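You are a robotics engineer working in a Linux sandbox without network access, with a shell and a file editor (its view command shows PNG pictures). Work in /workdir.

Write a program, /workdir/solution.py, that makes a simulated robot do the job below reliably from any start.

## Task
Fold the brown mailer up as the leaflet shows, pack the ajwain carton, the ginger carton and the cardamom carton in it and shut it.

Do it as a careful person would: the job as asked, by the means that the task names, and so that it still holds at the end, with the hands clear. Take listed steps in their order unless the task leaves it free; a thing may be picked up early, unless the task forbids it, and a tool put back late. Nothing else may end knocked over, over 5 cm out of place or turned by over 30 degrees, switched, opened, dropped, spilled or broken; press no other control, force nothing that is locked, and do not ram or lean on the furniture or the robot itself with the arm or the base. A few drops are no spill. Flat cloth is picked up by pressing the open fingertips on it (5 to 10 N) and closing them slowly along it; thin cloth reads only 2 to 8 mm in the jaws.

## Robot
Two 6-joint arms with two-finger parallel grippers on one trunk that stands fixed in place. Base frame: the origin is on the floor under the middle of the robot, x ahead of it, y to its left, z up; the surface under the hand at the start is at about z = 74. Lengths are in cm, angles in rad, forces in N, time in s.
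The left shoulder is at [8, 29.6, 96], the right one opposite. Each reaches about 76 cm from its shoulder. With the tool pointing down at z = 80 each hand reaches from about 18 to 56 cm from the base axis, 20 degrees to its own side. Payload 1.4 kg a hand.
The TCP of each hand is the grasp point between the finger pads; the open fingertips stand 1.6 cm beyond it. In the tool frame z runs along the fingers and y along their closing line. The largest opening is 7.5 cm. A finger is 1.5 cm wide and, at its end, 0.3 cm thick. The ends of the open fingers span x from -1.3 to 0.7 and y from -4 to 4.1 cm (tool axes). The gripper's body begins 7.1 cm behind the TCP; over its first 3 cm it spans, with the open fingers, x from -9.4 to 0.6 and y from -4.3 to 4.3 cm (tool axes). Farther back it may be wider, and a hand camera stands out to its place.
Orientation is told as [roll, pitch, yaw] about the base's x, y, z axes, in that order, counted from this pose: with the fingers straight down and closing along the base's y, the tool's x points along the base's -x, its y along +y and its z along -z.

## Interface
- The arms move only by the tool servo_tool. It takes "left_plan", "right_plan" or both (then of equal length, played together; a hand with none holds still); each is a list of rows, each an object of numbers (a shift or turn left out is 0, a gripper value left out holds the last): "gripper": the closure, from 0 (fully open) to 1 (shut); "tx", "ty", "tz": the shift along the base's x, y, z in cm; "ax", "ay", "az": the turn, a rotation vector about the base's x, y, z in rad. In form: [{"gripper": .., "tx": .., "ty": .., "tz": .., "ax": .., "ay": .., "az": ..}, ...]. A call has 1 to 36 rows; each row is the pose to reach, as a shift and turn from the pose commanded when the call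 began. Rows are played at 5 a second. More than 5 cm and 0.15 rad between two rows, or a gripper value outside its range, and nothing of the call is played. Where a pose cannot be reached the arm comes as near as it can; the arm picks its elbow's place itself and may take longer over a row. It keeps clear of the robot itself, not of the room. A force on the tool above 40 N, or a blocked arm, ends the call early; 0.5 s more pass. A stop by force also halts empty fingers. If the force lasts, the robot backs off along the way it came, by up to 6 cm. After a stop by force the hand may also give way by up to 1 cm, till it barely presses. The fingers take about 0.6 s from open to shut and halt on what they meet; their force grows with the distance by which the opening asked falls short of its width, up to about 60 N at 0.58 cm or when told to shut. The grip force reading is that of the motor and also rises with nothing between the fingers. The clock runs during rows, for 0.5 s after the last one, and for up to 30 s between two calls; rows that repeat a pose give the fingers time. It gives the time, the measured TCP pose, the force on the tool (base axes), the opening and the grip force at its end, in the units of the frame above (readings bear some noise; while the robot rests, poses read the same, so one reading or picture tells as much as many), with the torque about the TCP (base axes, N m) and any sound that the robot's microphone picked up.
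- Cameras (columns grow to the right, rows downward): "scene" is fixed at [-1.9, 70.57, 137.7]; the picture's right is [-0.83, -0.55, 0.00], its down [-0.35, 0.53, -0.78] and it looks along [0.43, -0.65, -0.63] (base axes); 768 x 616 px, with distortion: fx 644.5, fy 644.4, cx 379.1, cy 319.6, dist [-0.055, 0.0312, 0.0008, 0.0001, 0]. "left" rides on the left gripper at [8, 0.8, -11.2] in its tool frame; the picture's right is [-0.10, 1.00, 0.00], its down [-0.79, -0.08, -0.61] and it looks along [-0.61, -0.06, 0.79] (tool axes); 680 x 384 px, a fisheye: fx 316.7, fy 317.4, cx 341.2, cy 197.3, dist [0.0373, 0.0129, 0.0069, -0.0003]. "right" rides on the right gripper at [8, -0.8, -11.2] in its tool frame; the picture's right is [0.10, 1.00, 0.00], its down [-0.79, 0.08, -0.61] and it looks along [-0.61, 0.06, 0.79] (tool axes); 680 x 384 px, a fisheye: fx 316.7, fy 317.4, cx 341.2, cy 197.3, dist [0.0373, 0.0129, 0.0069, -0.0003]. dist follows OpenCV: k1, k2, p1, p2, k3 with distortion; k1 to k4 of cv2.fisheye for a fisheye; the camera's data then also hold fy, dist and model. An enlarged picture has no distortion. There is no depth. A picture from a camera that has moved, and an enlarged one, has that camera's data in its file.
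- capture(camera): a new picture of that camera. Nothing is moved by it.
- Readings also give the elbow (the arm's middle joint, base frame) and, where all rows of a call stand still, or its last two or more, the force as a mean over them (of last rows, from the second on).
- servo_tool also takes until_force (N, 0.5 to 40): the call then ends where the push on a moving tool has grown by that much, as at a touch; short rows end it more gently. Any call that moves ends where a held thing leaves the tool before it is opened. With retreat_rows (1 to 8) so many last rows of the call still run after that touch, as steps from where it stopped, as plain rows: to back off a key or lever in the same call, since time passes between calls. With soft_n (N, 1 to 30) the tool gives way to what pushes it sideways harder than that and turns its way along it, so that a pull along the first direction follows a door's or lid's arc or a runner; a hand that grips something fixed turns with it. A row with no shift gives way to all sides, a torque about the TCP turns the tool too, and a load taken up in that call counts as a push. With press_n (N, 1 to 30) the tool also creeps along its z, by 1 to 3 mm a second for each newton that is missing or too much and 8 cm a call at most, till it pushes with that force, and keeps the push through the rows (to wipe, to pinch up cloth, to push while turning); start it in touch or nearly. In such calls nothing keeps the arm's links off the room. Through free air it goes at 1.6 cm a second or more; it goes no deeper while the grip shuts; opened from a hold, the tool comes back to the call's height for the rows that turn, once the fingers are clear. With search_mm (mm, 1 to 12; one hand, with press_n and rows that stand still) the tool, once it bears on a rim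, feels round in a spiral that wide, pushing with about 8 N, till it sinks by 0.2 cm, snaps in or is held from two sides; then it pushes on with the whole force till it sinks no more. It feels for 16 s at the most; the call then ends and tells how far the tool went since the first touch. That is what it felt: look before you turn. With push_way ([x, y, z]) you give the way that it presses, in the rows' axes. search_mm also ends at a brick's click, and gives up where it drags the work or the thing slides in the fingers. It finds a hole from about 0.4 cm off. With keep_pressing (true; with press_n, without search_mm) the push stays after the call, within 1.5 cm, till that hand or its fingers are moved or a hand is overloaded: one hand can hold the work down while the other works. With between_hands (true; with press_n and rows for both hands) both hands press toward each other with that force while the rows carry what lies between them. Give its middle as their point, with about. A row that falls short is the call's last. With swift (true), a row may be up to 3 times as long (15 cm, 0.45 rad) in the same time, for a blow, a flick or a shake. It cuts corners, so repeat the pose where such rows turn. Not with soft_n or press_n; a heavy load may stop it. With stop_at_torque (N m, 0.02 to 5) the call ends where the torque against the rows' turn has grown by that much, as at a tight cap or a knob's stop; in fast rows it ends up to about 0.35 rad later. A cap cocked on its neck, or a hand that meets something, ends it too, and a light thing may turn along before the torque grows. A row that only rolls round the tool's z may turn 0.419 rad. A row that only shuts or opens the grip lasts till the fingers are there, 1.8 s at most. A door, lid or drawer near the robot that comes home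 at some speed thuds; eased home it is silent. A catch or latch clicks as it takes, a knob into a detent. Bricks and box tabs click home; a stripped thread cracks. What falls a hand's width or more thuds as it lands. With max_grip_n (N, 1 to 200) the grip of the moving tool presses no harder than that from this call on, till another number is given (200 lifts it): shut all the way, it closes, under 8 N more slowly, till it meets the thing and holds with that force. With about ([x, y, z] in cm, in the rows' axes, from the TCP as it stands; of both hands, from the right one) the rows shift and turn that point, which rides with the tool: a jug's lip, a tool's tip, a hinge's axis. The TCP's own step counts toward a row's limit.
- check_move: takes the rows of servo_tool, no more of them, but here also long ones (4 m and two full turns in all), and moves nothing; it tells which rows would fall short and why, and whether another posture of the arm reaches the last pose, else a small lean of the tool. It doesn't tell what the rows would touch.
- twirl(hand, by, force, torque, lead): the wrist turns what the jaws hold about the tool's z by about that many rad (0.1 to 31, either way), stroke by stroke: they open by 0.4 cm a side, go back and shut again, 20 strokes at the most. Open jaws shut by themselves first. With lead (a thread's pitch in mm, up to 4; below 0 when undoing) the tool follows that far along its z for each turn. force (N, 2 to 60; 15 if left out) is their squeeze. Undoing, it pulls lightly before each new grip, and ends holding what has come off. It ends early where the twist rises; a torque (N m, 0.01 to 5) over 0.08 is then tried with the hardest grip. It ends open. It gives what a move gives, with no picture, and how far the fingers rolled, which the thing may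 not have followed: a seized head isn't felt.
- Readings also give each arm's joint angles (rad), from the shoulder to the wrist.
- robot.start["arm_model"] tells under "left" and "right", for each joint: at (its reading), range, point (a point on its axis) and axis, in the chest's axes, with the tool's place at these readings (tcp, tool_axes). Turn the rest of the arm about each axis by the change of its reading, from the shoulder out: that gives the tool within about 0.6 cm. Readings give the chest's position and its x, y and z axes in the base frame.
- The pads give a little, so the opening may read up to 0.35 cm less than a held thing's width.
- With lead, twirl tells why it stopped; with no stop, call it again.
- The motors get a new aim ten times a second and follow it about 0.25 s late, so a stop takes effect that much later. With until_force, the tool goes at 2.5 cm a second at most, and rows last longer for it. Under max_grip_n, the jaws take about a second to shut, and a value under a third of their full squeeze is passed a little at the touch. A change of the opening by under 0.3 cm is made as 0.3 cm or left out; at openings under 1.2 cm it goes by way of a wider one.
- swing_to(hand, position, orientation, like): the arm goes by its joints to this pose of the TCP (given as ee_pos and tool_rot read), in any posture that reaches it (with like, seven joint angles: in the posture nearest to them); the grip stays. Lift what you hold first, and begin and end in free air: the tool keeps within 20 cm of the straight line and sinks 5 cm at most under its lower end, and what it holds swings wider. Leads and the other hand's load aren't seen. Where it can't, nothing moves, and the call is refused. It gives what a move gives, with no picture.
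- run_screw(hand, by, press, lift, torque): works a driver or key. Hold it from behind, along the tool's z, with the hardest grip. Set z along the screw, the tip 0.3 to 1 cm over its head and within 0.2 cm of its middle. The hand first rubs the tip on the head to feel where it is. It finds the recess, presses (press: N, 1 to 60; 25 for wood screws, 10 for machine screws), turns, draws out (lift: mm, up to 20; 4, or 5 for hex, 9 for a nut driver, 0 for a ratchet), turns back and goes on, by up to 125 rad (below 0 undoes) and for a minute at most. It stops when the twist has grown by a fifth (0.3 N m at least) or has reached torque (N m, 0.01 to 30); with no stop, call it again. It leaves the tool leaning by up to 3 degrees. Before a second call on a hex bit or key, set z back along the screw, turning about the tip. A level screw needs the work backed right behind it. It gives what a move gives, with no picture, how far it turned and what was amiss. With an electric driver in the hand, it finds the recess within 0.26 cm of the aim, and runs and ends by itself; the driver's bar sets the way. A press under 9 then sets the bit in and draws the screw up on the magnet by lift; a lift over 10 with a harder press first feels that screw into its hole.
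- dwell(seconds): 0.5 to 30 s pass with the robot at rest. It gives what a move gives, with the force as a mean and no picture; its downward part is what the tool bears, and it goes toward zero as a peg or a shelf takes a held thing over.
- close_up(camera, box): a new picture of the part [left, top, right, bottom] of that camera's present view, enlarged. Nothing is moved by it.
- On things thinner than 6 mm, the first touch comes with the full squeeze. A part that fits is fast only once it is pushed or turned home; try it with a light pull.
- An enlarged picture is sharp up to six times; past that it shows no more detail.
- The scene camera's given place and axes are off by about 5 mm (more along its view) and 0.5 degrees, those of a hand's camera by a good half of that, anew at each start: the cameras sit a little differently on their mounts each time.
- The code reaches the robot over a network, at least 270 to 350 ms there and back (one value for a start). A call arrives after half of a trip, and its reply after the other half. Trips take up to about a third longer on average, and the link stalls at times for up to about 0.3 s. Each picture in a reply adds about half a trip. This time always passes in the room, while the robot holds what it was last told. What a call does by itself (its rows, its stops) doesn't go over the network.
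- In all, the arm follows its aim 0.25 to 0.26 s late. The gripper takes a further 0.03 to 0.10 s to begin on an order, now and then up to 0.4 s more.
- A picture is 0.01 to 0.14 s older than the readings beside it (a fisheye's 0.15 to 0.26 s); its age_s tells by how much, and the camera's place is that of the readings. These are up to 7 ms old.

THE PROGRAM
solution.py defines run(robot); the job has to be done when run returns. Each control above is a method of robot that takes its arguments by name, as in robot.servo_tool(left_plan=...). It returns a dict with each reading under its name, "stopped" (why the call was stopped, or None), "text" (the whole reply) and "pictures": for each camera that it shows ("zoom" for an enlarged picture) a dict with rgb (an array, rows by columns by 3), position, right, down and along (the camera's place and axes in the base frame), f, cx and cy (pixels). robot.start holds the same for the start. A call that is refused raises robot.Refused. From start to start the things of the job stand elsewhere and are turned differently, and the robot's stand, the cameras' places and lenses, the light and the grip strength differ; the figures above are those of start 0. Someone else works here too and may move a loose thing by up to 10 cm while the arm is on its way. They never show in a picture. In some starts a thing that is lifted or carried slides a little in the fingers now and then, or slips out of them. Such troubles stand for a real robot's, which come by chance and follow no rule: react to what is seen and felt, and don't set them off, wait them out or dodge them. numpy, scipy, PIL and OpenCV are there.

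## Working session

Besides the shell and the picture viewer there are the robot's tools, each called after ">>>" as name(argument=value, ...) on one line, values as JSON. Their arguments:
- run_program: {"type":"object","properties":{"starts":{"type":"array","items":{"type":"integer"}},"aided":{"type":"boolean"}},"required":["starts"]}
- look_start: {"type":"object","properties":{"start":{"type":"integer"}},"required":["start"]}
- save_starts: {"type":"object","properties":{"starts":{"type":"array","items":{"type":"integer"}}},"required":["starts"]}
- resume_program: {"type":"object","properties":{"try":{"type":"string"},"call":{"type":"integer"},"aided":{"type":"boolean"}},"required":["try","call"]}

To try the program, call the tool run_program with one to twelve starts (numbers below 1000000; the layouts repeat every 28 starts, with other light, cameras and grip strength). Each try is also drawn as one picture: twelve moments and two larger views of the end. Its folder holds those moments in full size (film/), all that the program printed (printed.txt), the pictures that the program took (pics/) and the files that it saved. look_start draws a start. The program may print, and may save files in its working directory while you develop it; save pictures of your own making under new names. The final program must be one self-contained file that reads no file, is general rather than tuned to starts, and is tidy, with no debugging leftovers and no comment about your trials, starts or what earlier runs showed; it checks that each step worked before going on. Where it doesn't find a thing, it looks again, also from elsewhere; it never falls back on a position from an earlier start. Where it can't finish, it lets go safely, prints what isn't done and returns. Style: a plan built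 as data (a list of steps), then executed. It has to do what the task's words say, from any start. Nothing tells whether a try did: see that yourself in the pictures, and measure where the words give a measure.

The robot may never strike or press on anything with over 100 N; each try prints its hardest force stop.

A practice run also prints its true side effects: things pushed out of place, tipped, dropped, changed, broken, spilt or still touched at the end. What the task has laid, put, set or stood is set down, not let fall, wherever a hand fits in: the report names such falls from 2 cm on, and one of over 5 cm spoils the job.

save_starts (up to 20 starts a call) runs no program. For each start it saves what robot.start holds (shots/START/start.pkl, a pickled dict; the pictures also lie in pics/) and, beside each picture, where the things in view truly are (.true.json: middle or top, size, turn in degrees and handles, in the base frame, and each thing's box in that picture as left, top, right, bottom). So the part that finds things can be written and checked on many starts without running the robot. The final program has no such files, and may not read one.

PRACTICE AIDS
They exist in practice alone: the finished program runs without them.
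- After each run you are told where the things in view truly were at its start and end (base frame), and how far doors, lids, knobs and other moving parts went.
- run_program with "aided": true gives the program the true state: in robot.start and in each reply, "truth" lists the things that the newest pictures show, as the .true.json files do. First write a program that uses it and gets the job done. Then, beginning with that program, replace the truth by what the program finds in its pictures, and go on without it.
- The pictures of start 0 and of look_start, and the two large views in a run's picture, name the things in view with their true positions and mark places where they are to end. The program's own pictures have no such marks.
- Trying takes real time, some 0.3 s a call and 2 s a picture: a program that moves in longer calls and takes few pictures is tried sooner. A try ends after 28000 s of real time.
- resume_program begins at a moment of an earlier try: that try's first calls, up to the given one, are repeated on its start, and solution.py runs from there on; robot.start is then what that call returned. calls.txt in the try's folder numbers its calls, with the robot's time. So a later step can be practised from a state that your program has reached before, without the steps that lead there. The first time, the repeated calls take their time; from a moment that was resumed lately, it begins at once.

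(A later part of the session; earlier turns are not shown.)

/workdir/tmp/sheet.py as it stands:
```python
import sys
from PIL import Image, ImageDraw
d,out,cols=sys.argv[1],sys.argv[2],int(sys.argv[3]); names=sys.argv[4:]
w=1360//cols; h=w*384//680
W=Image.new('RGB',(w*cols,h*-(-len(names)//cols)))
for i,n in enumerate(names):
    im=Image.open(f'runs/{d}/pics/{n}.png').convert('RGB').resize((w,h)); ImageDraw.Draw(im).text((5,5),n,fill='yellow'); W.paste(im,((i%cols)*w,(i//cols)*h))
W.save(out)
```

```bash
cd /workdir; sed -n 420,883p src/job.py
```

```text
        stages = [self.box.changed({k: d * t for k, d in by.items()}) for t in np.linspace(0, 1, 9)]
        paths = {}
        for h, spot in spots.items():
            P = np.array([b.point('base', *spot, CARD + 0.1) for b in stages])
            heading = np.gradient(P, axis=0)
            pull = force * heading / (norm(heading, axis=1)[:, None] + 0.02) - 10 * UP
            paths[h] = [self.eased(h, Way(p, posture(h, p), 0, f)) for p, f in zip(P, pull)]
        self.bot.move({h: [self.eased(h, p[0].but(UP * z, f=(0, 0, 0))) for z in (10, 2)] for h, p in paths.items()})
        self.bot.move({h: [p[0].but(f=(0, 0, 0)), p[0].but(f=-10 * UP)] + p for h, p in paths.items()}, step=1.5, hold=2)
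        self.bot.move({h: [p[-1].but(UP * z, f=(0, 0, -f), p=self.arm[h].tip()) for z, f in ((0, 6), (0.5, 0), (10, 0))]
                       for h, p in paths.items()})
        self.box = goal

    def place(self, x, y, yaw, slack):
        """Slides the flat blank to this pose, with a hand on either side of its middle; they pull harder if it hardly follows."""
        force, last = 5.5, np.inf
        for attempt in range(9):
            by = np.clip(1.1 * wrap(yaw - self.box['yaw']), -68, 68)
            miss = max(norm(self.box.origin[:2] - (x, y)) / 1.5, abs(by) / 6)
            if miss < max(slack, 0.6 + attempt / 6): return
            force, last = min(force + 1.5 * (miss > 0.7 * last), 10), miss
            log(f'  drag {attempt} miss {miss:.2f} force {force}')
            goal = self.box.changed(dict(yaw=by))
            goal = goal.changed(dict(zip('xy', vec(x, y, 0) + spin(yaw) @ vec(0, 3, 0) - goal.point('base', 0, 3))))
            spots = {h: (0, 3) + (spin(-self.box['yaw'] - by / 2) @ vec(0, 12 * SIDE[h], 0))[:2] for h in HANDS}
            self.drag(goal, spots, lambda h, p: stance(h, 12, np.interp(p[0], (22, 30, 44, 60), (-14, 0, 0, 26)), 55), force)
            self.look()
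        raise Trouble('the blank does not slide to its place')

    def lay_across(self, slack=1):
        """Turns the blank so that one hand has its front wall, and the other its lid."""
        side = 1 if cosd(self.box['yaw']) < 0 else -1
        self.place(self.home[0] + 1, 7 * side, -90 - 70 * side, slack)

    def keep_across(self):
        if self.box['back'] < 30: self.lay_across(2)

    def hands(self):
        """The hand on the front wall's side, and the hand on the lid's."""
        return HANDS if cosd(self.box['yaw']) < 0 else HANDS[::-1]

    def by_front(self, hand, box, gap, height, lean=17):
        """The jaws astride the front wall, toward this hand's end of it."""
        u = SIDE[hand] * spin(box['yaw'])[:, 0]
        return Way(box.point('base', -4 * SIDE[hand], -5.7, height), tool(tand(lean) * u - UP, -u), gap)

    def clasp(self, hand, lean=35, height=5.3, via=()):
        """This hand takes the box by its front wall."""
        way = lambda gap, z: self.by_front(hand, self.box, gap, z, lean)
        self.go(hand, *via, self.eased(hand, way(5, 11)), way(5, height))
        if not self.squeeze(hand, way(0, height), 30, CARD): raise Trouble('the jaws missed the front wall')

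    def unclasp(self, hand):
        way = self.arm[hand].aim.but(gap=4.5)
        self.go(hand, way, hold=2, max_grip_n=200)
        self.go(hand, self.eased(hand, way.but(UP * 6)))

    def by_corner(self, hand): return self.side(hand).way((15, -7, 14), stance(hand, 20, 0, 85))

    def round_lid(self, hand):
        """The way of the hand on the lid's side to the base, past the raised lid."""
        F = crease(self.box, 'front')
        return [self.eased(hand, F.way(p, F.tool((0, -tand(lean), -1), (0, 1, 0))))
                for *p, lean in ((-27, 17, 20, 0), (-5, 17, 20, 0), (-5.5, 4, 13, 12))]

    def turn_to_face(self):
        """Takes the box by its front wall and turns it till that wall faces the robot."""
        hand, by = self.hands()[1], self.home - [self.box[k] for k in ('x', 'y', 'yaw')]
        by[2] = wrap(by[2])
        stages = [self.box.changed(dict(zip(('x', 'y', 'yaw'), by * t))) for t in np.linspace(0, 1, 9)]
        if abs(by[2]) > 40: self.park([OTHER[hand]])
        self.clasp(hand, LEAN, 5, self.round_lid(hand) if abs(by[2]) > 40 else [self.by_corner(hand)])
        self.go(hand, *[self.by_front(hand, b, 0, 5) for b in stages], step=2, hold=1)
        self.box = stages[-1]
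        self.unclasp(hand)
        self.go(hand, self.by_corner(hand))

    def keep_home(self):
        """Brings the open box back if it has wandered from where it is folded."""
        if self.box['lid'] < 20 and (norm(self.box.origin[:2] - self.home[:2]) > 2 or abs(wrap(self.box['yaw'] - self.home[2])) > 6):
            self.turn_to_face()
            self.look()

    def hold(self, hand, p, R, via=()):
        """Shut fingers press the base down at p."""
        way = self.eased(hand, Way(p + UP * 0.25, R, 0))
        self.go(hand, *[self.eased(hand, w) for w in (*via, way.but(UP * 10), way.but(UP * 2))])
        self.go(hand, way, way.but(f=-19 * UP), step=1.0)
        self.go(hand, way.but(f=-(19 + np.clip(30 - self.arm[hand].felt, -7, 3)) * UP))
        log('  holding', hand, round(self.arm[hand].felt))

    def unhold(self, hand, height=10):
        free = self.arm[hand].aim.but(f=(0, 0, 0))
        self.go(hand, free, *[self.eased(hand, free.but(UP * z)) for z in (1.5, height)])

    def prise(self, hand, F, length, along, angle=36):
        """Starts a flat flap: one finger presses at its crease, the other squeezes its edge, and the hand rolls it up."""
        slant = lambda a: F.tool((sind(a - 2.3), 0, -cosd(a - 2.3)), (0, 1, 0))

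        def way(a, span, z=0, press=0, gap=GAPE):
            r, off = length - span, pad(slant(0), F.d(-1, 0, 0), span)
            return F.way((r * cosd(a), along, CARD / 2 + r * sind(a) + z), slant(a), gap, (0, 0, -press), off)
        span = GAPE - 1.3
        self.go(hand, way(0, span, 10), way(0, span, 1.5), hold=1)
        self.go(hand, way(0, span), way(0, span, 0, 20), step=1.0)
        self.squeeze(hand, way(0, span, 0, 20, 5), 14, span + 0.2)
        span = self.arm[hand].width
        self.go(hand, *[way(a, span, 0, 20, 5) for a in np.linspace(0, angle, 9)], hold=10)
        trace(self, 'prised')
        self.go(hand, *[way(a, span, 0, 20, 5) for a in (angle - 10, angle - 18)])
        self.go(hand, way(angle - 18, span, 0, 20), hold=2, max_grip_n=200)
        self.go(hand, way(angle - 18, span), way(angle - 18, span, 1.5).but(F.d(0.8, 0, 0)), way(0, span, 10))

    def arc(self, F, along, knots, R, gap=0, behind=0.3):
        """Waypoints for a fingertip behind a panel. Each knot: the panel's angle, the radius, the push on its face,
        and the push toward its crease."""
        ways = []
        for one, two in zip(knots, knots[1:]):
            for a, r, face, inward in np.linspace(one, two, 2 + int(abs(two[0] - one[0]) / 8))[bool(ways):]:
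                Q = turn(vec(0, -np.radians(a), 0))
                ways.append(F.way(Q @ vec(r, along, -behind), R(a), gap, Q @ vec(-inward, 0, face)))
        return ways

    def slip_under(self, hand, F, length, along, R):
        """Shut fingers slide along the table, under the raised edge of a flap."""
        way = lambda r, z, f=(0, 0, 0): F.way((length + r, along, z), R, 0, f)
        self.go(hand, way(3, 9), way(1.6, 1.2))
        self.go(hand, way(1.3, 0.15, (0, 0, -2)), way(-1, 0.15, (-3, 0, -1)), step=0.7)
        trace(self, 'under')

    def start_front(self):
        """Bends the front wall up a little, so that a finger can get under it."""
        hand, holder = self.hands()
        F = crease(self.box, 'front')
        self.hold(holder, F.p(-10.5, 3, 0), F.tool((tand(48), 0, -1), (0, 1, 0)))
        self.prise(hand, F, 7.25, 4)
        self.unhold(holder)

    def hold_behind(self, holder):
        """The hand on the front's side presses the base, leaning away from the back wall."""
        B = crease(self.box, 'back')
        self.hold(holder, B.p(-6.5, -2, 0), B.tool((tand(54), 0, -1), (0, 1, 0)))

    def start_tuck(self):
        """Bends the tuck flap up a little, so that a finger can get under it and the lid."""
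        holder, hand = self.hands()
        F = crease(self.box, 'tuck')
        self.go(hand, F.way((0, 3, 10), F.tool((0, 0, -1), (0, 1, 0)), GAPE))
        self.hold_behind(holder)
        self.prise(hand, F, 6.59, 2)
        self.unhold(holder)

    def overfold(self, hand, F, along, R, angle):
        """A fingertip behind a wall takes it on, far past upright, keeps it there till the crease has set, and lets it back."""
        arc = lambda *knots: self.arc(F, along, knots, lambda a: R)
        far, push = (angle, 6.1, 11.5, 0), 11.5
        ways = arc((70, 6, 3.5, 0), (128, 6.1, 3.5, 0), far)
        self.go(hand, *ways, step=1.5)
        for _ in range(9):
            r, _, z = F.of(self.arm[hand].tip())
            short = angle - 3 - atand(z, r)
            log(f'  short {short:.1f} push {push:.0f} felt {self.arm[hand].felt:.0f}', ang(self, hand)[-12:])
            push = np.clip(push + np.clip(0.5 * short - 2 * (short < -0.5), -4, 2.5 * (self.arm[hand].felt < 33)), 5, 22)
            self.go(hand, ways[-1].but(f=unit(ways[-1].f) * push), hold=4)
        trace(self, 'held')
        self.go(hand, *arc((angle, 6.1, min(push, 11.5), 0), (128, 6.1, 3.5, 0), (100, 6, 0.5, 0), (60, 6, 0, 0)), step=1.5)
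        self.go(hand, F.way((12, along + 1, 8), R))
        if abs(short) > 8: raise Trouble('the finger did not take the wall over')

    def raise_back(self):
        """A finger lifts the lid by its far edge, moves down to the back wall, and creases that."""
        holder, hand = self.hands()
        F = crease(self.box, 'back')
        R = F.tool((-1, -0.5, -0.78), (0, 1, 0))
        arc = lambda *knots: self.arc(F, 2, knots, lambda a: R)
        self.go(hand, F.way((27, 2, 12), R, 0))
        self.hold_behind(holder)
        if self.box['back'] < 30:
            self.slip_under(hand, F, 24.85, 2, R)
            self.go(hand, *arc((1.5, 23.7, 0, 2), (12, 23.5, 0.7, 0), (40, 23.1, 1, 0), (115, 23.1, 1, 0), (50, 23.1, 0, 0)), step=3.5)
        self.go(hand, *arc((45, 20, 0, 0), (45, 6, 0, 0), (70, 6, 3.5, 0)), step=2.5)
        self.overfold(hand, F, 2, R, 154)
        self.go(hand, F.way((24, 3, 14), R))
        self.unhold(holder, 4)
        self.go(holder, self.arm[holder].aim.but(F.d(-12, 0, 7)))
        self.box['lid'] = -14

    def raise_front(self):
        hand, holder = self.hands()
        F = crease(self.box, 'front')
        R = F.tool((-1, 0.2, -0.7), (0, 1, 0))
        self.go(hand, F.way((10, 3, 8), R, 0))
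        self.hold(holder, F.p(-8.2, -3, 0), F.tool((tand(2), -tand(20), -1), (0, 1, 0)), self.round_lid(holder))
        if self.box['front'] < 30: self.slip_under(hand, F, 7.25, 3, R)
        self.go(hand, *self.arc(F, 3, [(6, 6.2, 1, 3), (25, 6.1, 4.5, 3), (50, 6, 3.5, 0), (70, 6, 3.5, 0)], lambda a: R), step=1.5)
        self.overfold(hand, F, 3, R, 150)
        self.unhold(holder)
        self.go(holder, *self.round_lid(holder)[::-1])

    def beside(self, hand, gap=0):
        S = self.side(hand)
        return S.way((22, -4, 15), S.tool((-0.5, 0, -1), (0, -1, 0)), gap)

    def steady(self, hand):
        """This hand reaches in between the walls and holds the base down."""
        S = self.side(hand)
        R = S.tool((-tand(11), tand(LEAN), -1), (0, -1, 0))
        self.hold(hand, S.p(4.2, -0.7, CARD / 2), R, [S.way((13, -4, 13), R, 0)] * int(S.of(self.arm[hand].tip())[0] > 10))

    def unsteady(self, hand):
        self.unhold(hand, 11)
        S, aim = self.side(hand), self.arm[hand].aim
        self.go(hand, aim.but(S.d(15 - S.of(aim.p)[0], -4, 3)))

    def fold_ear(self, hand, wall):
        """A finger sweeps the ear round its crease, well into the box, and lets it spring back square."""
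        S, name = self.side(hand), f'{hand} {wall} ear'
        F = crease(self.box, name, UP)
        R = lambda a: S.tool((-1, 0, -1.15), (0, np.interp(a, (-55, -10), (-0.35, -0.1)), 1))
        arc = lambda *knots: [w.but(UP * (TABLE + 1.8 - w.p[2])) for w in self.arc(F, 5.65 + 2, knots, R, behind=0.55)]
        rest = min(self.box[name], 20)
        reach = arc((rest - 36, 4.6, 0, 0), (rest - 4, 4.3, 0, 0), (rest + 30, 4.3, 1.7, 0), (90, 4.4, 1.7, 0), (150, 4.3, 1.7, 0))
        self.steady(OTHER[hand])
        self.go(hand, self.beside(hand), S.way((21, 0, 8), R(0)), reach[0].but(S.d(7, 0, 1)), reach[0])
        self.go(hand, *reach, step=1.5)
        trace(self, 'over')
        caught = norm(self.arm[hand].tip() - reach[-1].p) > 1.15
        self.wait(4)
        self.go(hand, *arc((150, 4.3, 1.7, 0), (120, 4.4, 0, 0), (60, 4.6, 0, 0)), step=1.5)
        self.go(hand, S.way((19, 0, 5), R(0)), self.beside(hand))
        self.unsteady(OTHER[hand])
        if caught: raise Trouble(f'the {name} has caught')

    def side_arc(self, hand, *knots):
        S, F = self.side(hand), crease(self.box, f'{hand} outer')
        return self.arc(F, -2.8, knots, lambda a: S.tool((-sind(55), tand(np.interp(a, (15, 70), (17, 40))), -cosd(55)), (0, -1, 0)))

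    def start_side(self, hand):
        """The other hand tips the box up by its front; a finger gets under the side's flap, and bends it up a little."""
        S, holder, R = self.side(hand), OTHER[hand], self.side_arc(hand, (0, 0, 0, 0), (0, 0, 0, 0))[0].R
        under = lambda u, z: S.way((u, -2.8, z), R, 0)
        self.go(hand, under(26, 14), under(28, 9), under(27.5, 1))
        self.clasp(holder, LEAN, 5, [self.by_corner(holder)])
        self.go(holder, self.by_front(holder, self.box, 0, 7.3), hold=1)
        self.go(hand, under(27, 0.5), under(23.7, 0.5), step=0.8)
        self.go(holder, self.by_front(holder, self.box, 0, 5.1), step=1, hold=1)
        self.unclasp(holder)
        self.steady(holder)
        self.go(hand, *self.side_arc(hand, (2, 13.9, 0, 0), (14, 13.8, 1, 0), (48, 13.6, 1, 0)), step=2.5, hold=10)
        trace(self, 'bent')
        self.go(hand, *self.side_arc(hand, (48, 13.6, 1, 0), (6, 13.8, 0, 0)), under(28, 2), under(28, 9), self.beside(hand), step=2.5)
        self.unsteady(holder)

    def fold_side(self, hand):
        self.steady(OTHER[hand])
        if self.box[f'{hand} outer'] < 80: self.roll_side(hand)
        else: self.go(hand, self.beside(hand), self.on_wall(hand, 4).but(self.side(hand).d(0, -3, 8)), self.on_wall(hand, 4))
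        self.go(OTHER[hand], self.arm[OTHER[hand]].aim.but(f=-9 * UP))
        locked = self.lock_side(hand)
        self.unsteady(OTHER[hand])
        if not locked: raise Trouble(f'the tabs of the {hand} side did not click')
        self.box = self.box.but({f'{hand} top': 90, f'{hand} inner': 90, 'front': 89, 'back': 89})

    def true_up(self, hand):
        """The open jaws go round the lid's wing, and the far finger draws the back wall upright."""
        S = self.side(hand)
        R = S.tool((-1, -0.03, -0.7), (0, 0.1, 1))
        way = lambda u, v, z, push=0: S.way((u, v, z), R, GAPE, (0, -push, 0), pad(R, S.d(0, 1, 0), GAPE))
        behind = S.of(self.box.but(dict(lid=-14)).point('lid', 0, 19.5))[1] + 3
        self.steady(OTHER[hand])
        self.go(hand, self.beside(hand), way(18.5, behind, 15), way(9.8, behind, 9.8))
        self.go(hand, way(9.8, 6, 9.8, 1), step=0.8, hold=4)
        trace(self, 'nudged')
        self.go(hand, way(9.8, 9.8, 9.8), way(18.5, 10, 15), self.beside(hand))
        self.unsteady(OTHER[hand])

    def roll_side(self, hand):
        """A finger raises the side, and the jaws roll its inner wall over the ears."""
        S, F, outer = self.side(hand), crease(self.box, f'{hand} outer'), self.box[f'{hand} outer']
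        R = lambda tilt: S.tool((-sind(tilt), tand(40), -cosd(tilt)), (0, -1, 0))
        knots = ((115, 5.9, 50, 1), (140, 5.7, 28, 6.5), (165, 5.5, 15, 7.5), (190, 5.5, 10, 7.2),
                 (215, 5.5, 5, 5.6), (238, 5.6, 0, 4), (255, 5.7, 0, 2.6))
        if self.box[f'{hand} top'] < 25:
            ways = self.side_arc(hand, (0.45 * outer, 13.6, 0, 0), (outer + 6, 13.8, 1, 0), (100, 13.6, 1, 0))
            self.go(hand, ways[0].but(S.d(4.5, 0, 11)), ways[0].but(S.d(4.5, 0, 0.5)))
            self.go(hand, ways[0], step=1.2)
        else:
            ways = self.arc(F, -2.8, ((outer - 25, 6, 0, 0), (outer + 10, 6, 2, 0), (90, 6, 2, 0)),
                            lambda a: R(np.interp(a, (30, 90), (62, 24))), GAPE)
            ways, knots = [w.but(off=pad(w.R, S.d(1, 0, -1), GAPE)) for w in ways], knots[3:]
            self.go(hand, ways[0].but(S.d(4, 0, 1)))
        self.go(hand, *ways, step=2.5)
        trace(self, 'up')
        for angle, r, tilt, gap in knots:
            Q = turn(vec(0, -np.radians(angle), 0))
            p = vec(9.5, 2.8, 7.9) + Q @ vec(r, 0, -0.5)
            self.go(hand, S.way(p, R(tilt), gap, Q @ vec(0, 0, 2.4 * (angle < 200)), pad(R(tilt), S.d(-1, 0, 0), gap)), step=1.5)
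            if norm(self.arm[hand].tip() - self.arm[hand].aim.p) > 3: raise Trouble(f'the {hand} inner wall has caught')
        trace(self, 'rolled')

    def on_wall(self, hand, gap, press=0, pull=0):
        """The jaws astride a side wall, their roots over its top, or pressing on it and pulling it outward."""
        S = self.side(hand)
        return S.way((9.4, -2.3, 7.7 if press else 8.7), S.tool((0, tand(40), -1), (0, -1, 0)), gap, (pull, 0, -press), (0.5, 0, -5.9))

    def lock_side(self, hand):
        """The jaws squeeze the inner wall home, and the root of a finger presses its tabs into their slots."""
        S, arm, clicks = self.side(hand), self.arm[hand], self.bot.clicks
        foot = lambda *a: self.on_wall(hand, *a)
        self.go(hand, foot(2.6))
        for _ in range(8):
            self.go(hand, foot(0), hold=7)
            home = arm.width < 1.1
            self.go(hand, foot(arm.width + 0.5), hold=3)
            if home: break
        for gap, f in ((1.35, 16), (0, 20), (1.35, 20), (0, 24), (1.35, 24)):
            self.go(hand, foot(gap, 0, 4), foot(gap, f, 4), hold=6)
            log(f'  pressed {f} ' + ang(self, hand), *(f'{a.felt:.0f}' for a in self.arm.values()))
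            if self.bot.clicks > clicks: break
        self.go(hand, foot(1.4, 22), hold=3)
        log(f'  home ' + ang(self, hand))
        self.go(hand, foot(1.4), foot(4), hold=2)
        self.go(hand, foot(4).but(S.d(0, -3, 8)), foot(4).but(S.d(12, -5, 11)))
        return self.bot.clicks > clicks

    def pin(self, hand, force):
        """This hand presses on the top of its side wall, clear of the lid's way."""
        S, u = self.side(hand), 9.2
        way = lambda u, z, f=0: S.way((u, -3.6, z), S.tool((-1, 0.15, -1.1), (0, -1, 0)), 0, (0, 0, -f))
        self.go(hand, way(18, 14))
        for _ in range(3):
            self.go(hand, way(u, 8.8), hold=1)
            self.settle(hand, way(u, 8.8))
            self.go(hand, way(u, 7.9), way(u, 7.9, 8), step=1, hold=1)
            if self.arm[hand].tip()[2] > TABLE + 7: self.go(hand, way(u, 7.9, force), hold=1)
            trace(self, 'pinned')
            out, _, height = S.of(self.arm[hand].tip())
            if height > 7: return
            self.go(hand, way(out, height), way(out + 2, 10))
            u -= 0.35 * np.sign(out - u)
        raise Trouble('the finger does not stay on the side wall')

    def unpin(self, hand):
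        """The fingers tilt toward upright before they lift, so that they do not hook the wall."""
        S, free = self.side(hand), self.arm[hand].aim.but(f=(0, 0, 0))
        steep = free.but(R=turn(np.cross(S.d(1, 0, 0), UP) * np.radians(15)) @ free.R)
        self.go(hand, free)
        self.go(hand, steep, hold=1)
        self.go(hand, steep.but(S.d(0.5, 0, 2)), step=1, hold=1)
        self.go(hand, steep.but(S.d(0.5, 0, 3)), free.but(S.d(9, -2, 7)))

    def off_wall(self, hand, name):
        """If a carton lies where the lid's wing comes down, a fingertip on its top draws it inward; the other hand holds the box."""
        out, v, reach = self.toward_end(hand, name)
        if reach < 8.3: return
        s, arm, inward = -SIDE[hand], self.arm[hand], self.side(hand).d(-1, 0, 0)
        above = self.within(s * (out - 0.5), CARD + CARTONS[name][2] + 1.5, 0, s * 10, 26, v)
        self.pin(OTHER[hand], 12)
        self.go(hand, *self.doorway(hand, 0), above.but(UP * 6.5), above, hold=1)
        self.settle(hand, above, rounds=2)
        top, by = arm.aim.but(UP * -1.5), min(reach - 7.9, 1.0)
        self.go(hand, top, top.but(f=-2 * UP), step=0.6, hold=1)
        start = arm.tip()
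        for pull in np.arange(1, 7, 0.6):
            self.go(hand, top.but(by * inward, f=pull * inward - 2 * UP), step=0.4, hold=1)
            if (arm.tip() - start) @ inward > by: break
        self.go(hand, top.but(by * inward), top.but(by * inward + 2 * UP), step=1.2)
        self.leave_box(hand)
        self.unpin(OTHER[hand])
        self.look({'lid': self.box['lid']})
        trace(self, 'put')
        if self.toward_end(hand, name)[2] > 8.5: raise Trouble(f'the {name} carton lies in the way of the lid')

    def fold_wing(self, hand):
        """One finger takes the wing round, the other gets behind the lid, and the jaws crease it."""
        F, holder = crease(self.box, f'{hand} wing', UP), OTHER[hand]

        def way(out, n, gap=GAPE, ahead=0):
            R = F.tool((-1, -tand(35), -tand(ahead)), (0, 1, 0))
            return F.way((out, 19.0, n), R, gap, off=pad(R, F.d(0, 0, 1), gap)).but(UP * 0.5)
        self.go(hand, self.beside(hand), way(11, 6, 0))
        self.clasp(holder, via=[self.by_corner(holder)])
        self.go(hand, way(9, -2.5, 0, 10), way(4.7, -2.5, 0, 10))
        self.go(hand, *[way(*w) for w in ((4.5, 2, 0, 5), (3.6, 4.8, 4), (2, 5.8), (0, 5.6), (-2, 4.7), (-3.5, 3.8))], step=0.8)
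        self.go(hand, way(-4.2, 3.0, 4.5), way(-4.4, 2.35, 2.55), step=0.7, hold=2)
        trace(self, f'creased {self.arm[hand].width}')
        self.wait(10)
        self.go(hand, way(-4.2, 3.0, 4.5), way(-2.5, 4.6), way(1, 5.5), way(6, 6.5), step=1.5)
        self.go(hand, way(11, 6, 0), self.beside(hand))
        self.unclasp(holder)
        self.go(holder, self.by_corner(holder))

    def fold_tuck(self, hand):
        """The jaws take the tuck flap from the side and turn it on its crease."""
        S, holder, first = self.side(hand), OTHER[hand], self.box['tuck']

        def way(angle, gap, u=6.0, push=0):
            lid = np.interp(angle, (60, 95), (self.box['lid'], min(self.box['lid'], -21)))
            F, Q = crease(self.box.but(dict(lid=lid)), 'tuck', S.d(1, 0, 0)), turn(vec(0, -np.radians(angle), 0))
            return F.way(Q @ (4.2, u, 0), F.tool(Q @ (-0.6, -1, 0), Q @ (1, 0, 0)), gap, Q @ (0, 0, push))
        aside = S.way((20, -2, 19), S.tool((-0.5, 0, -1), (0, -1, 0)), 5)
        self.clasp(holder, via=[self.by_corner(holder)])
        self.go(hand, aside, way(first, 5, 13).but(UP))
        self.go(hand, way(first, 5).but(UP), step=2)
        if not self.squeeze(hand, way(first, 0).but(UP), 15, CARD): raise Trouble('the jaws missed the tuck flap')
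        self.go(hand, *[way(a, 0, push=2) for a in np.linspace(first, 104, 14)], hold=10)
        trace(self, 'folded')
        self.go(hand, *[way(a, 0) for a in np.linspace(104, 60, 7)])
        self.go(hand, way(60, 3), hold=2, max_grip_n=200)
        self.go(hand, way(60, 3, 14), step=2)
        self.go(hand, aside)
        self.unclasp(holder)
        self.go(holder, self.by_corner(holder))

    def on_lid(self, hand, lid, gap, pitch, push):
        """The far finger bears on the back of the lid."""
        S = self.side(hand)
        p, R = self.box.but(dict(lid=lid)).point('lid', 0, 20.1, 0), S.tool((-0.85, tand(pitch), -1), (1, 0, 0))
        return Way(p, R, gap, -push * S.d(0, cosd(lid), sind(lid)), pad(R, S.d(0, 1, 0), gap, 0.7))

    def lead_in(self, hand):
        """One finger bends the tuck flap down, the other comes behind the lid, and they lead the flap into the box."""
        S, lid, tuck = self.side(hand), self.box['lid'], self.box['tuck']

        def on_tuck(lid, tuck, r, gap, push=0.0, off=0.0):
            p = self.box.but(dict(lid=lid, tuck=tuck)).point('tuck', 0, 23.91 + r, -off)
            R = self.on_lid(hand, lid, gap, np.clip(lid - 20, 0, 25), 0).R
            return Way(p, R, gap, push * S.d(0, sind(lid), -cosd(lid)), pad(R, S.d(0, -1, 0), gap, 0.7))
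        self.pin(OTHER[hand], 19)
        above = self.eased(hand, on_tuck(lid, tuck, 5.6, 0, 0, 1.5).but(UP))
        self.go(hand, S.way((16, 4, 25), S.tool((-0.9, 0.1, -1), (1, -0.5, 0)), 0), above)
        self.settle(hand, above)
        self.go(hand, on_tuck(lid, tuck, 5.6, 0), step=1, hold=1)
        for least, back, *knot in ((0, 0, 62, 5.4, GAPE, 1), (8, 5, 85, 5.2, GAPE, 2.5),
                                   (12, 10, 105, 5, 6.5, 3.5), (18, 12, 120, 4.7, 5, 3)):
            self.go(hand, on_tuck(max(least, lid - back), *knot), step=1, hold=1)
            trace(self)
        knots = (30, 4.2, 10, 2.5), (45, 4.2, 25, 3), (58, 4.2, 34, 3.5), (67, 4.4, 30, 4)
        ways = [self.on_lid(hand, *knot) for knot in knots if knot[0] > lid - 12]
        self.go(hand, *ways, step=1, hold=2)
        trace(self)
        self.settle(hand, ways[-1], 0.4)
        trace(self)
        extra = self.arm[hand].aim.p - ways[-1].p
        knots = (69, 4.6, 18, 4), (72, 6, 8, 4), (76, GAPE, 5, 4)
        self.go(hand, *[self.on_lid(hand, *knot).but(extra) for knot in knots], step=1, hold=1)
        trace(self)
        self.unpin(OTHER[hand])

    def close_lid(self, hand):
        """Leads the tuck flap in, and presses the lid home."""
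        way = lambda lid, push: self.on_lid(hand, lid, GAPE, 5, push)
        if self.box['lid'] < 68: self.lead_in(hand)
        else: self.go(hand, way(65, 0).but(UP * 5), way(self.box['lid'], 0))
        for push in (5, 9, 13):
            self.go(hand, way(90, push), step=1, hold=3)
            trace(self, 'shut')
            home = self.arm[hand].tip()[2] < way(86, 0).p[2]
            if home and push > 5: break
        self.wait(8)
        self.go(hand, way(90, 0), hold=1)
        self.go(hand, way(90, 0).but(UP * 2.5), step=1, hold=1)
        self.go(hand, way(90, 0).but(UP * 8), self.post(hand))
        if not home: raise Trouble('the lid does not go all the way down')
```

```bash
cd /workdir; cat src/plan.py; cat src/model.py; cat runs/123_start225/printed.txt; ls runs/123_start225/pics | tail -60
```

```text
# ---- The plan ----
class Step(NamedTuple):
    words: str
    move: Callable               # what the hands do, with these arguments
    arguments: tuple = ()
    creases: dict = None         # how the creases should stand after it: {name: (expected, least, most)}
    before: Callable = None      # puts the mailer back if it has left its place


def across(*step): return Step(*step, before=Folder.keep_across)
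def at_home(*step): return Step(*step, before=Folder.keep_home)
def raised(wall): return {wall: (88, 68, 108), **{f'{hand} {wall} ear': (-25, -80, 30) for hand in HANDS}}


OPEN = {'lid': (-14, -45, 20)}
TURNED_IN = 91, 70, 125
SHUT = {'lid': (90, 80, 100), 'tuck': TURNED_IN, 'left wing': TURNED_IN, 'right wing': TURNED_IN}
PLAN = [
    Step('find the blank', Folder.survey),
    *[Step(f'set the {name} carton aside', Folder.set_aside, (name,), {}) for name in CARTONS],
    Step('lay the blank across the table', Folder.lay_across),
    across('lift the edge of the front wall', Folder.start_front, (), {'front': (13, 6, 40)}),
    across('lift the edge of the tuck flap', Folder.start_tuck, (), {'tuck': (13, 6, 40)}),
    across('raise the back wall', Folder.raise_back, (), raised('back')),
    Step('raise the front wall', Folder.raise_front, (), raised('front')),
    Step('turn the box to face the robot', Folder.turn_to_face, (), {}),
    *[at_home(f'fold in the {hand} {wall} ear', Folder.fold_ear, (hand, wall), {f'{hand} {wall} ear': (88, 62, 125)})
      for hand in HANDS for wall in ('front', 'back')],
    *[at_home(f'lift the edge of the {hand} side', Folder.start_side, (hand,), {f'{hand} outer': (16, 8, 70)}) for hand in HANDS],
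    at_home('set the back wall upright', Folder.true_up, ('right',), {'back': (88, 75, 105)}),
    *[at_home(f'roll and lock the {hand} side', Folder.fold_side, (hand,), {f'{hand} outer': (90, 80, 100)}) for hand in HANDS],
    at_home('pack the ajwain carton', Folder.pack, ('ajwain', 3.6)),
    at_home('pack the ginger carton', Folder.pack, ('ginger', -3.6)),
    at_home('make room for the third carton', Folder.make_room),
    at_home('pack the cardamom carton', Folder.pack, ('cardamom', -0.2), OPEN),
    at_home('keep the ajwain carton off the right wall', Folder.off_wall, ('right', 'ajwain')),
    at_home('keep the ginger carton off the left wall', Folder.off_wall, ('left', 'ginger')),
    *[at_home(f'fold the {hand} lid wing', Folder.fold_wing, (hand,), {**OPEN, f'{hand} wing': TURNED_IN}) for hand in HANDS],
    at_home('fold the tuck flap', Folder.fold_tuck, ('right',), {**OPEN, 'tuck': (53, 35, 125)}),
    at_home('shut the lid', Folder.close_lid, ('right',), SHUT),
]


def carry_out(job, step, tries=4):
    """Does a step and looks at what came of it; if it did not work, backs off, looks, and tries again."""
    creases = step.creases or {}
    for attempt in range(tries):
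        try:
            if attempt and step.move is not Folder.survey: job.look({name: job.box[name] for name in creases})
            if step.before: step.before(job)
            step.move(job, *step.arguments)
            if step.creases is not None: job.look({name: limits[0] for name, limits in creases.items()})
            off = [name for name, (_, least, most) in creases.items() if not least < job.box[name] < most]
            if not off: return
            raise Trouble(f'the {off[0]} stands at {job.box[off[0]]:.0f} degrees')
        except Trouble as why:
            log('TROUBLE', why)
            fail(job)
            job.withdraw()
            if attempt == tries - 1: raise

# ---- The mailer: panels in the flat blank (u along the box, v toward the lid, cm) ----
CARD = 0.3


def both(half): return half + [(-u, v) for u, v in half[::-1]]


def blank():
    """name: (parent, a point of the crease, the way from the crease into the panel, outline)"""
    P = {'base': (None, None, None, both([(9.84, -5.65), (9.84, 5.65)])),
         'front': ('base', (0, -5.65), (0, -1), both([(0, -11.9), (.7, -12.2), (1, -12.9), (9.49, -12.9), (9.49, -5.65)])),
         'back': ('base', (0, 5.65), (0, 1), both([(9.49, 5.65), (9.49, 12.96)])),
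         'lid': ('back', (0, 12.96), (0, 1), both([(8.72, 12.96), (8.72, 23.91)])),
         'tuck': ('lid', (0, 23.91), (0, 1), both([(8.4, 23.91), (8.4, 28.5), (8.1, 29.5), (7.4, 30.2), (6.4, 30.5)]))}
    ear = [(9.49, 5.95), (14.45, 5.95), (14.8, 6.3), (14.8, 11.15), (12.3, 12.55), (9.49, 12.75)]
    for s, side in ((-1, 'left'), (1, 'right')):
        for name, parent, at, outline in (
                ('front ear', 'front', 9.49, [(u, -v) for u, v in ear]),
                ('back ear', 'back', 9.49, ear),
                ('outer', 'base', 9.84, [(9.84, -5.75), (17.14, -5.75), (17.14, 5.75), (9.84, 5.75)]),
                ('top', side + ' outer', 17.14, [(17.14, -5.3), (17.82, -5.3), (17.82, 5.3), (17.14, 5.3)]),
                ('inner', side + ' top', 17.82, [(17.82, -5.3), (24.85, -5.1), (24.85, 5.1), (17.82, 5.3)]),
                ('wing', 'lid', 8.72, [(8.72, 13.15), (10.5, 13.5), (12.2, 14.4), (13.8, 15.85),
                                       (15.2, 17.85), (15.2, 20.9), (8.72, 23.2)])):
            P[side + ' ' + name] = (parent, (s * at, 0), (s, 0), [(s * u, v) for u, v in outline])
    return P


PANELS = blank()
NAMES = list(PANELS)


def fold(angles):
    """Each panel's turn and shift from the flat blank, for crease angles in degrees."""
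    T = {}
    for name, (parent, at, way, _) in PANELS.items():
        if parent is None:
            T[name] = np.eye(3), np.zeros(3)
            continue
        Q, c = turn(vec(way[1], -way[0], 0) * np.radians(angles.get(name, 0))), vec(*at, CARD / 2)
        R, t = T[parent]
        T[name] = R @ Q, t + R @ (c - Q @ c)
    return T


def inside(poly, points):
    a, b = np.asarray(poly)[:, None], np.roll(poly, -1, 0)[:, None]
    x, y = points.T
    cut = (a[..., 1] > y) != (b[..., 1] > y)
    at = a[..., 0] + (y - a[..., 1]) * (b[..., 0] - a[..., 0]) / (b[..., 1] - a[..., 1] + 1e-12)
    return (cut & (x < at)).sum(0) % 2 == 1


def rim(poly, gap):
    """Points along an outline, and the outward normals there."""
    poly, nxt = np.asarray(poly, float), np.roll(poly, -1, 0)
    way = np.sign(np.sum(poly[:, 0] * nxt[:, 1] - poly[:, 1] * nxt[:, 0]))
    P, N = [], []
    for a, b in zip(poly, nxt):
        if norm(b - a) < 1e-6: continue
        n, d = max(1, round(norm(b - a) / gap)), unit(b - a)
        P += [a + (b - a) * (i + .5) / n for i in range(n)]
        N += [(way * d[1], -way * d[0])] * n
    return np.array(P), np.array(N)


class RIM:
    """Points along the outlines of all panels."""
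    parts = [rim(outline, 0.7) for *_, outline in PANELS.values()]
    panel = np.concatenate([[i] * len(p) for i, (p, _) in enumerate(parts)])
    point, normal = (np.pad(np.vstack(a), ((0, 0), (0, 1))) for a in zip(*parts))


class Box(dict):
    """The mailer's state: x, y and yaw of its base, and each crease's angle."""
    def __init__(self, x=0, y=0, yaw=0):
        super().__init__(dict.fromkeys(NAMES[1:], 0.0), x=x, y=y, yaw=yaw)

    def changed(self, by):
        box = copy.copy(self)
        for k, d in by.items(): box[k] += d
        return box

    def but(self, values): return self.changed({k: v - self[k] for k, v in values.items()})

    @property
    def origin(self): return vec(self['x'], self['y'], TABLE)

    def panels(self):
        R = spin(self['yaw'])
        turns, shifts = map(np.array, zip(*fold(self).values()))
        return R @ turns, shifts @ R.T + self.origin

    def point(self, name, u, v, w=CARD / 2):
        R, t = (a[NAMES.index(name)] for a in self.panels())
        return R @ vec(u, v, w) + t

    def depth(self, eye, P, but=None):
        """How far each ray from the eye through P goes till it meets a panel."""
        rays = (P - eye) / norm(P - eye, axis=1)[:, None]
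        out = np.full(len(P), np.inf)
        for i, (R, t) in enumerate(zip(*self.panels())):
            e, d = (eye - t) @ R, rays @ R
            far = (CARD / 2 - e[2]) / (d[:, 2] + 1e-12)
            hit = (far > 0) & inside(PANELS[NAMES[i]][3], e[:2] + d[:, :2] * far[:, None])
            out = np.where(hit & (but != i), np.minimum(out, far), out)
        return out
Stopped, because the lid does not go all the way down. Not done: shut the lid
554_left.json
554_left.png
555_right.json
555_right.png
559_left.json
559_left.png
560_right.json
560_right.png
562_left.json
562_left.png
563_right.json
563_right.png
579_left.json
579_left.png
580_right.json
580_right.png
582_left.json
582_left.png
583_right.json
583_right.png
599_left.json
599_left.png
600_right.json
600_right.png
602_left.json
602_left.png
603_right.json
603_right.png
621_left.json
621_left.png
622_right.json
622_right.png
624_left.json
624_left.png
625_right.json
625_right.png
662_left.json
662_left.png
663_right.json
663_right.png
665_left.json
665_left.png
666_right.json
666_right.png
679_left.json
679_left.png
680_right.json
680_right.png
682_left.json
682_left.png
683_right.json
683_right.png
698_left.json
698_left.png
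699_right.json
699_right.png
701_left.json
701_left.png
702_right.json
702_right.png
```

```bash
cd /workdir; python3 tmp/sheet.py 123_start225 tmp/a.png 2 559_left 560_right 621_left 622_right 624_left 625_right; python3 tmp/sheet.py 123_start225 tmp/b.png 2 662_left 663_right 665_left 666_right 698_left 699_right; sed -n 520,705p runs/123_start225/calls.txt | cut -c1-110 | awk 'NR%1==0' | head -190
```

```text
520 1152.1 s servo_tool
521 1153.6 s servo_tool
522 1157.3 s servo_tool
523 1157.7 s capture
524 1158.2 s capture
525 1160.2 s servo_tool
526 1160.6 s capture
527 1161.2 s capture
528 1170.4 s servo_tool
529 1173.3 s servo_tool
530 1175.2 s servo_tool
531 1177.0 s servo_tool
532 1178.9 s servo_tool
533 1183.8 s servo_tool
534 1185.7 s servo_tool
535 1196.6 s dwell
536 1199.5 s servo_tool
537 1203.7 s servo_tool
538 1205.2 s servo_tool
539 1206.5 s servo_tool
540 1207.9 s servo_tool
541 1211.8 s servo_tool
542 1212.2 s capture
543 1212.8 s capture
544 1214.8 s servo_tool
545 1215.2 s capture
546 1215.8 s capture
547 1221.6 s servo_tool
548 1223.4 s servo_tool
549 1225.3 s servo_tool
550 1231.8 s servo_tool
551 1233.5 s servo_tool
552 1236.8 s servo_tool
553 1238.6 s servo_tool
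554 1245.7 s servo_tool
555 1248.2 s servo_tool
556 1249.7 s servo_tool
557 1251.4 s servo_tool
558 1254.5 s servo_tool
559 1255.9 s servo_tool
560 1257.2 s servo_tool
561 1258.7 s servo_tool
562 1262.6 s servo_tool
563 1262.9 s capture
564 1263.5 s capture
565 1265.5 s servo_tool
566 1265.9 s capture
567 1266.5 s capture
568 1272.8 s servo_tool
569 1274.5 s servo_tool
570 1275.7 s servo_tool
571 1277.0 s servo_tool
572 1278.3 s servo_tool
573 1280.0 s servo_tool
574 1281.6 s servo_tool
575 1284.9 s servo_tool
576 1286.2 s servo_tool
577 1287.9 s servo_tool
578 1289.5 s servo_tool
579 1291.4 s servo_tool
580 1293.1 s servo_tool
581 1294.8 s servo_tool
582 1296.8 s servo_tool
583 1297.9 s swing_to
584 1299.0 s swing_to
585 1300.8 s servo_tool
586 1305.7 s servo_tool
587 1307.8 s servo_tool
588 1309.7 s servo_tool
589 1311.3 s servo_tool
590 1313.0 s servo_tool
591 1314.7 s servo_tool
592 1316.8 s servo_tool
593 1318.4 s servo_tool
594 1320.1 s servo_tool
595 1328.9 s dwell
596 1330.8 s servo_tool
597 1332.5 s servo_tool
598 1335.2 s servo_tool
599 1336.6 s servo_tool
600 1339.7 s servo_tool
601 1341.2 s servo_tool
602 1344.2 s servo_tool
603 1344.6 s capture
604 1345.2 s capture
605 1347.2 s servo_tool
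606 1347.6 s capture
607 1348.2 s capture
608 1354.4 s servo_tool
609 1356.8 s servo_tool
610 1358.5 s servo_tool
611 1360.2 s servo_tool
612 1369.1 s dwell
613 1371.0 s servo_tool
614 1372.6 s servo_tool
615 1375.3 s servo_tool
616 1376.8 s servo_tool
617 1378.2 s servo_tool
618 1380.1 s servo_tool
619 1380.5 s capture
620 1381.0 s capture
621 1383.1 s servo_tool
622 1383.5 s capture
623 1384.0 s capture
624 1389.6 s servo_tool
625 1391.9 s servo_tool
626 1393.6 s servo_tool
627 1395.8 s servo_tool
628 1396.9 s swing_to
629 1397.9 s swing_to
630 1400.2 s servo_tool
631 1409.1 s dwell
632 1410.8 s servo_tool
633 1412.4 s servo_tool
634 1415.1 s servo_tool
635 1416.6 s servo_tool
636 1418.0 s servo_tool
637 1419.9 s servo_tool
638 1420.3 s capture
639 1420.8 s capture
640 1422.9 s servo_tool
641 1423.2 s capture
642 1423.8 s capture
643 1429.6 s servo_tool
644 1432.1 s servo_tool
645 1433.8 s servo_tool
646 1435.9 s servo_tool
647 1437.0 s swing_to
648 1438.1 s swing_to
649 1440.3 s servo_tool
650 1449.2 s dwell
651 1450.9 s servo_tool
652 1452.5 s servo_tool
653 1455.2 s servo_tool
654 1456.7 s servo_tool
655 1458.2 s servo_tool
```

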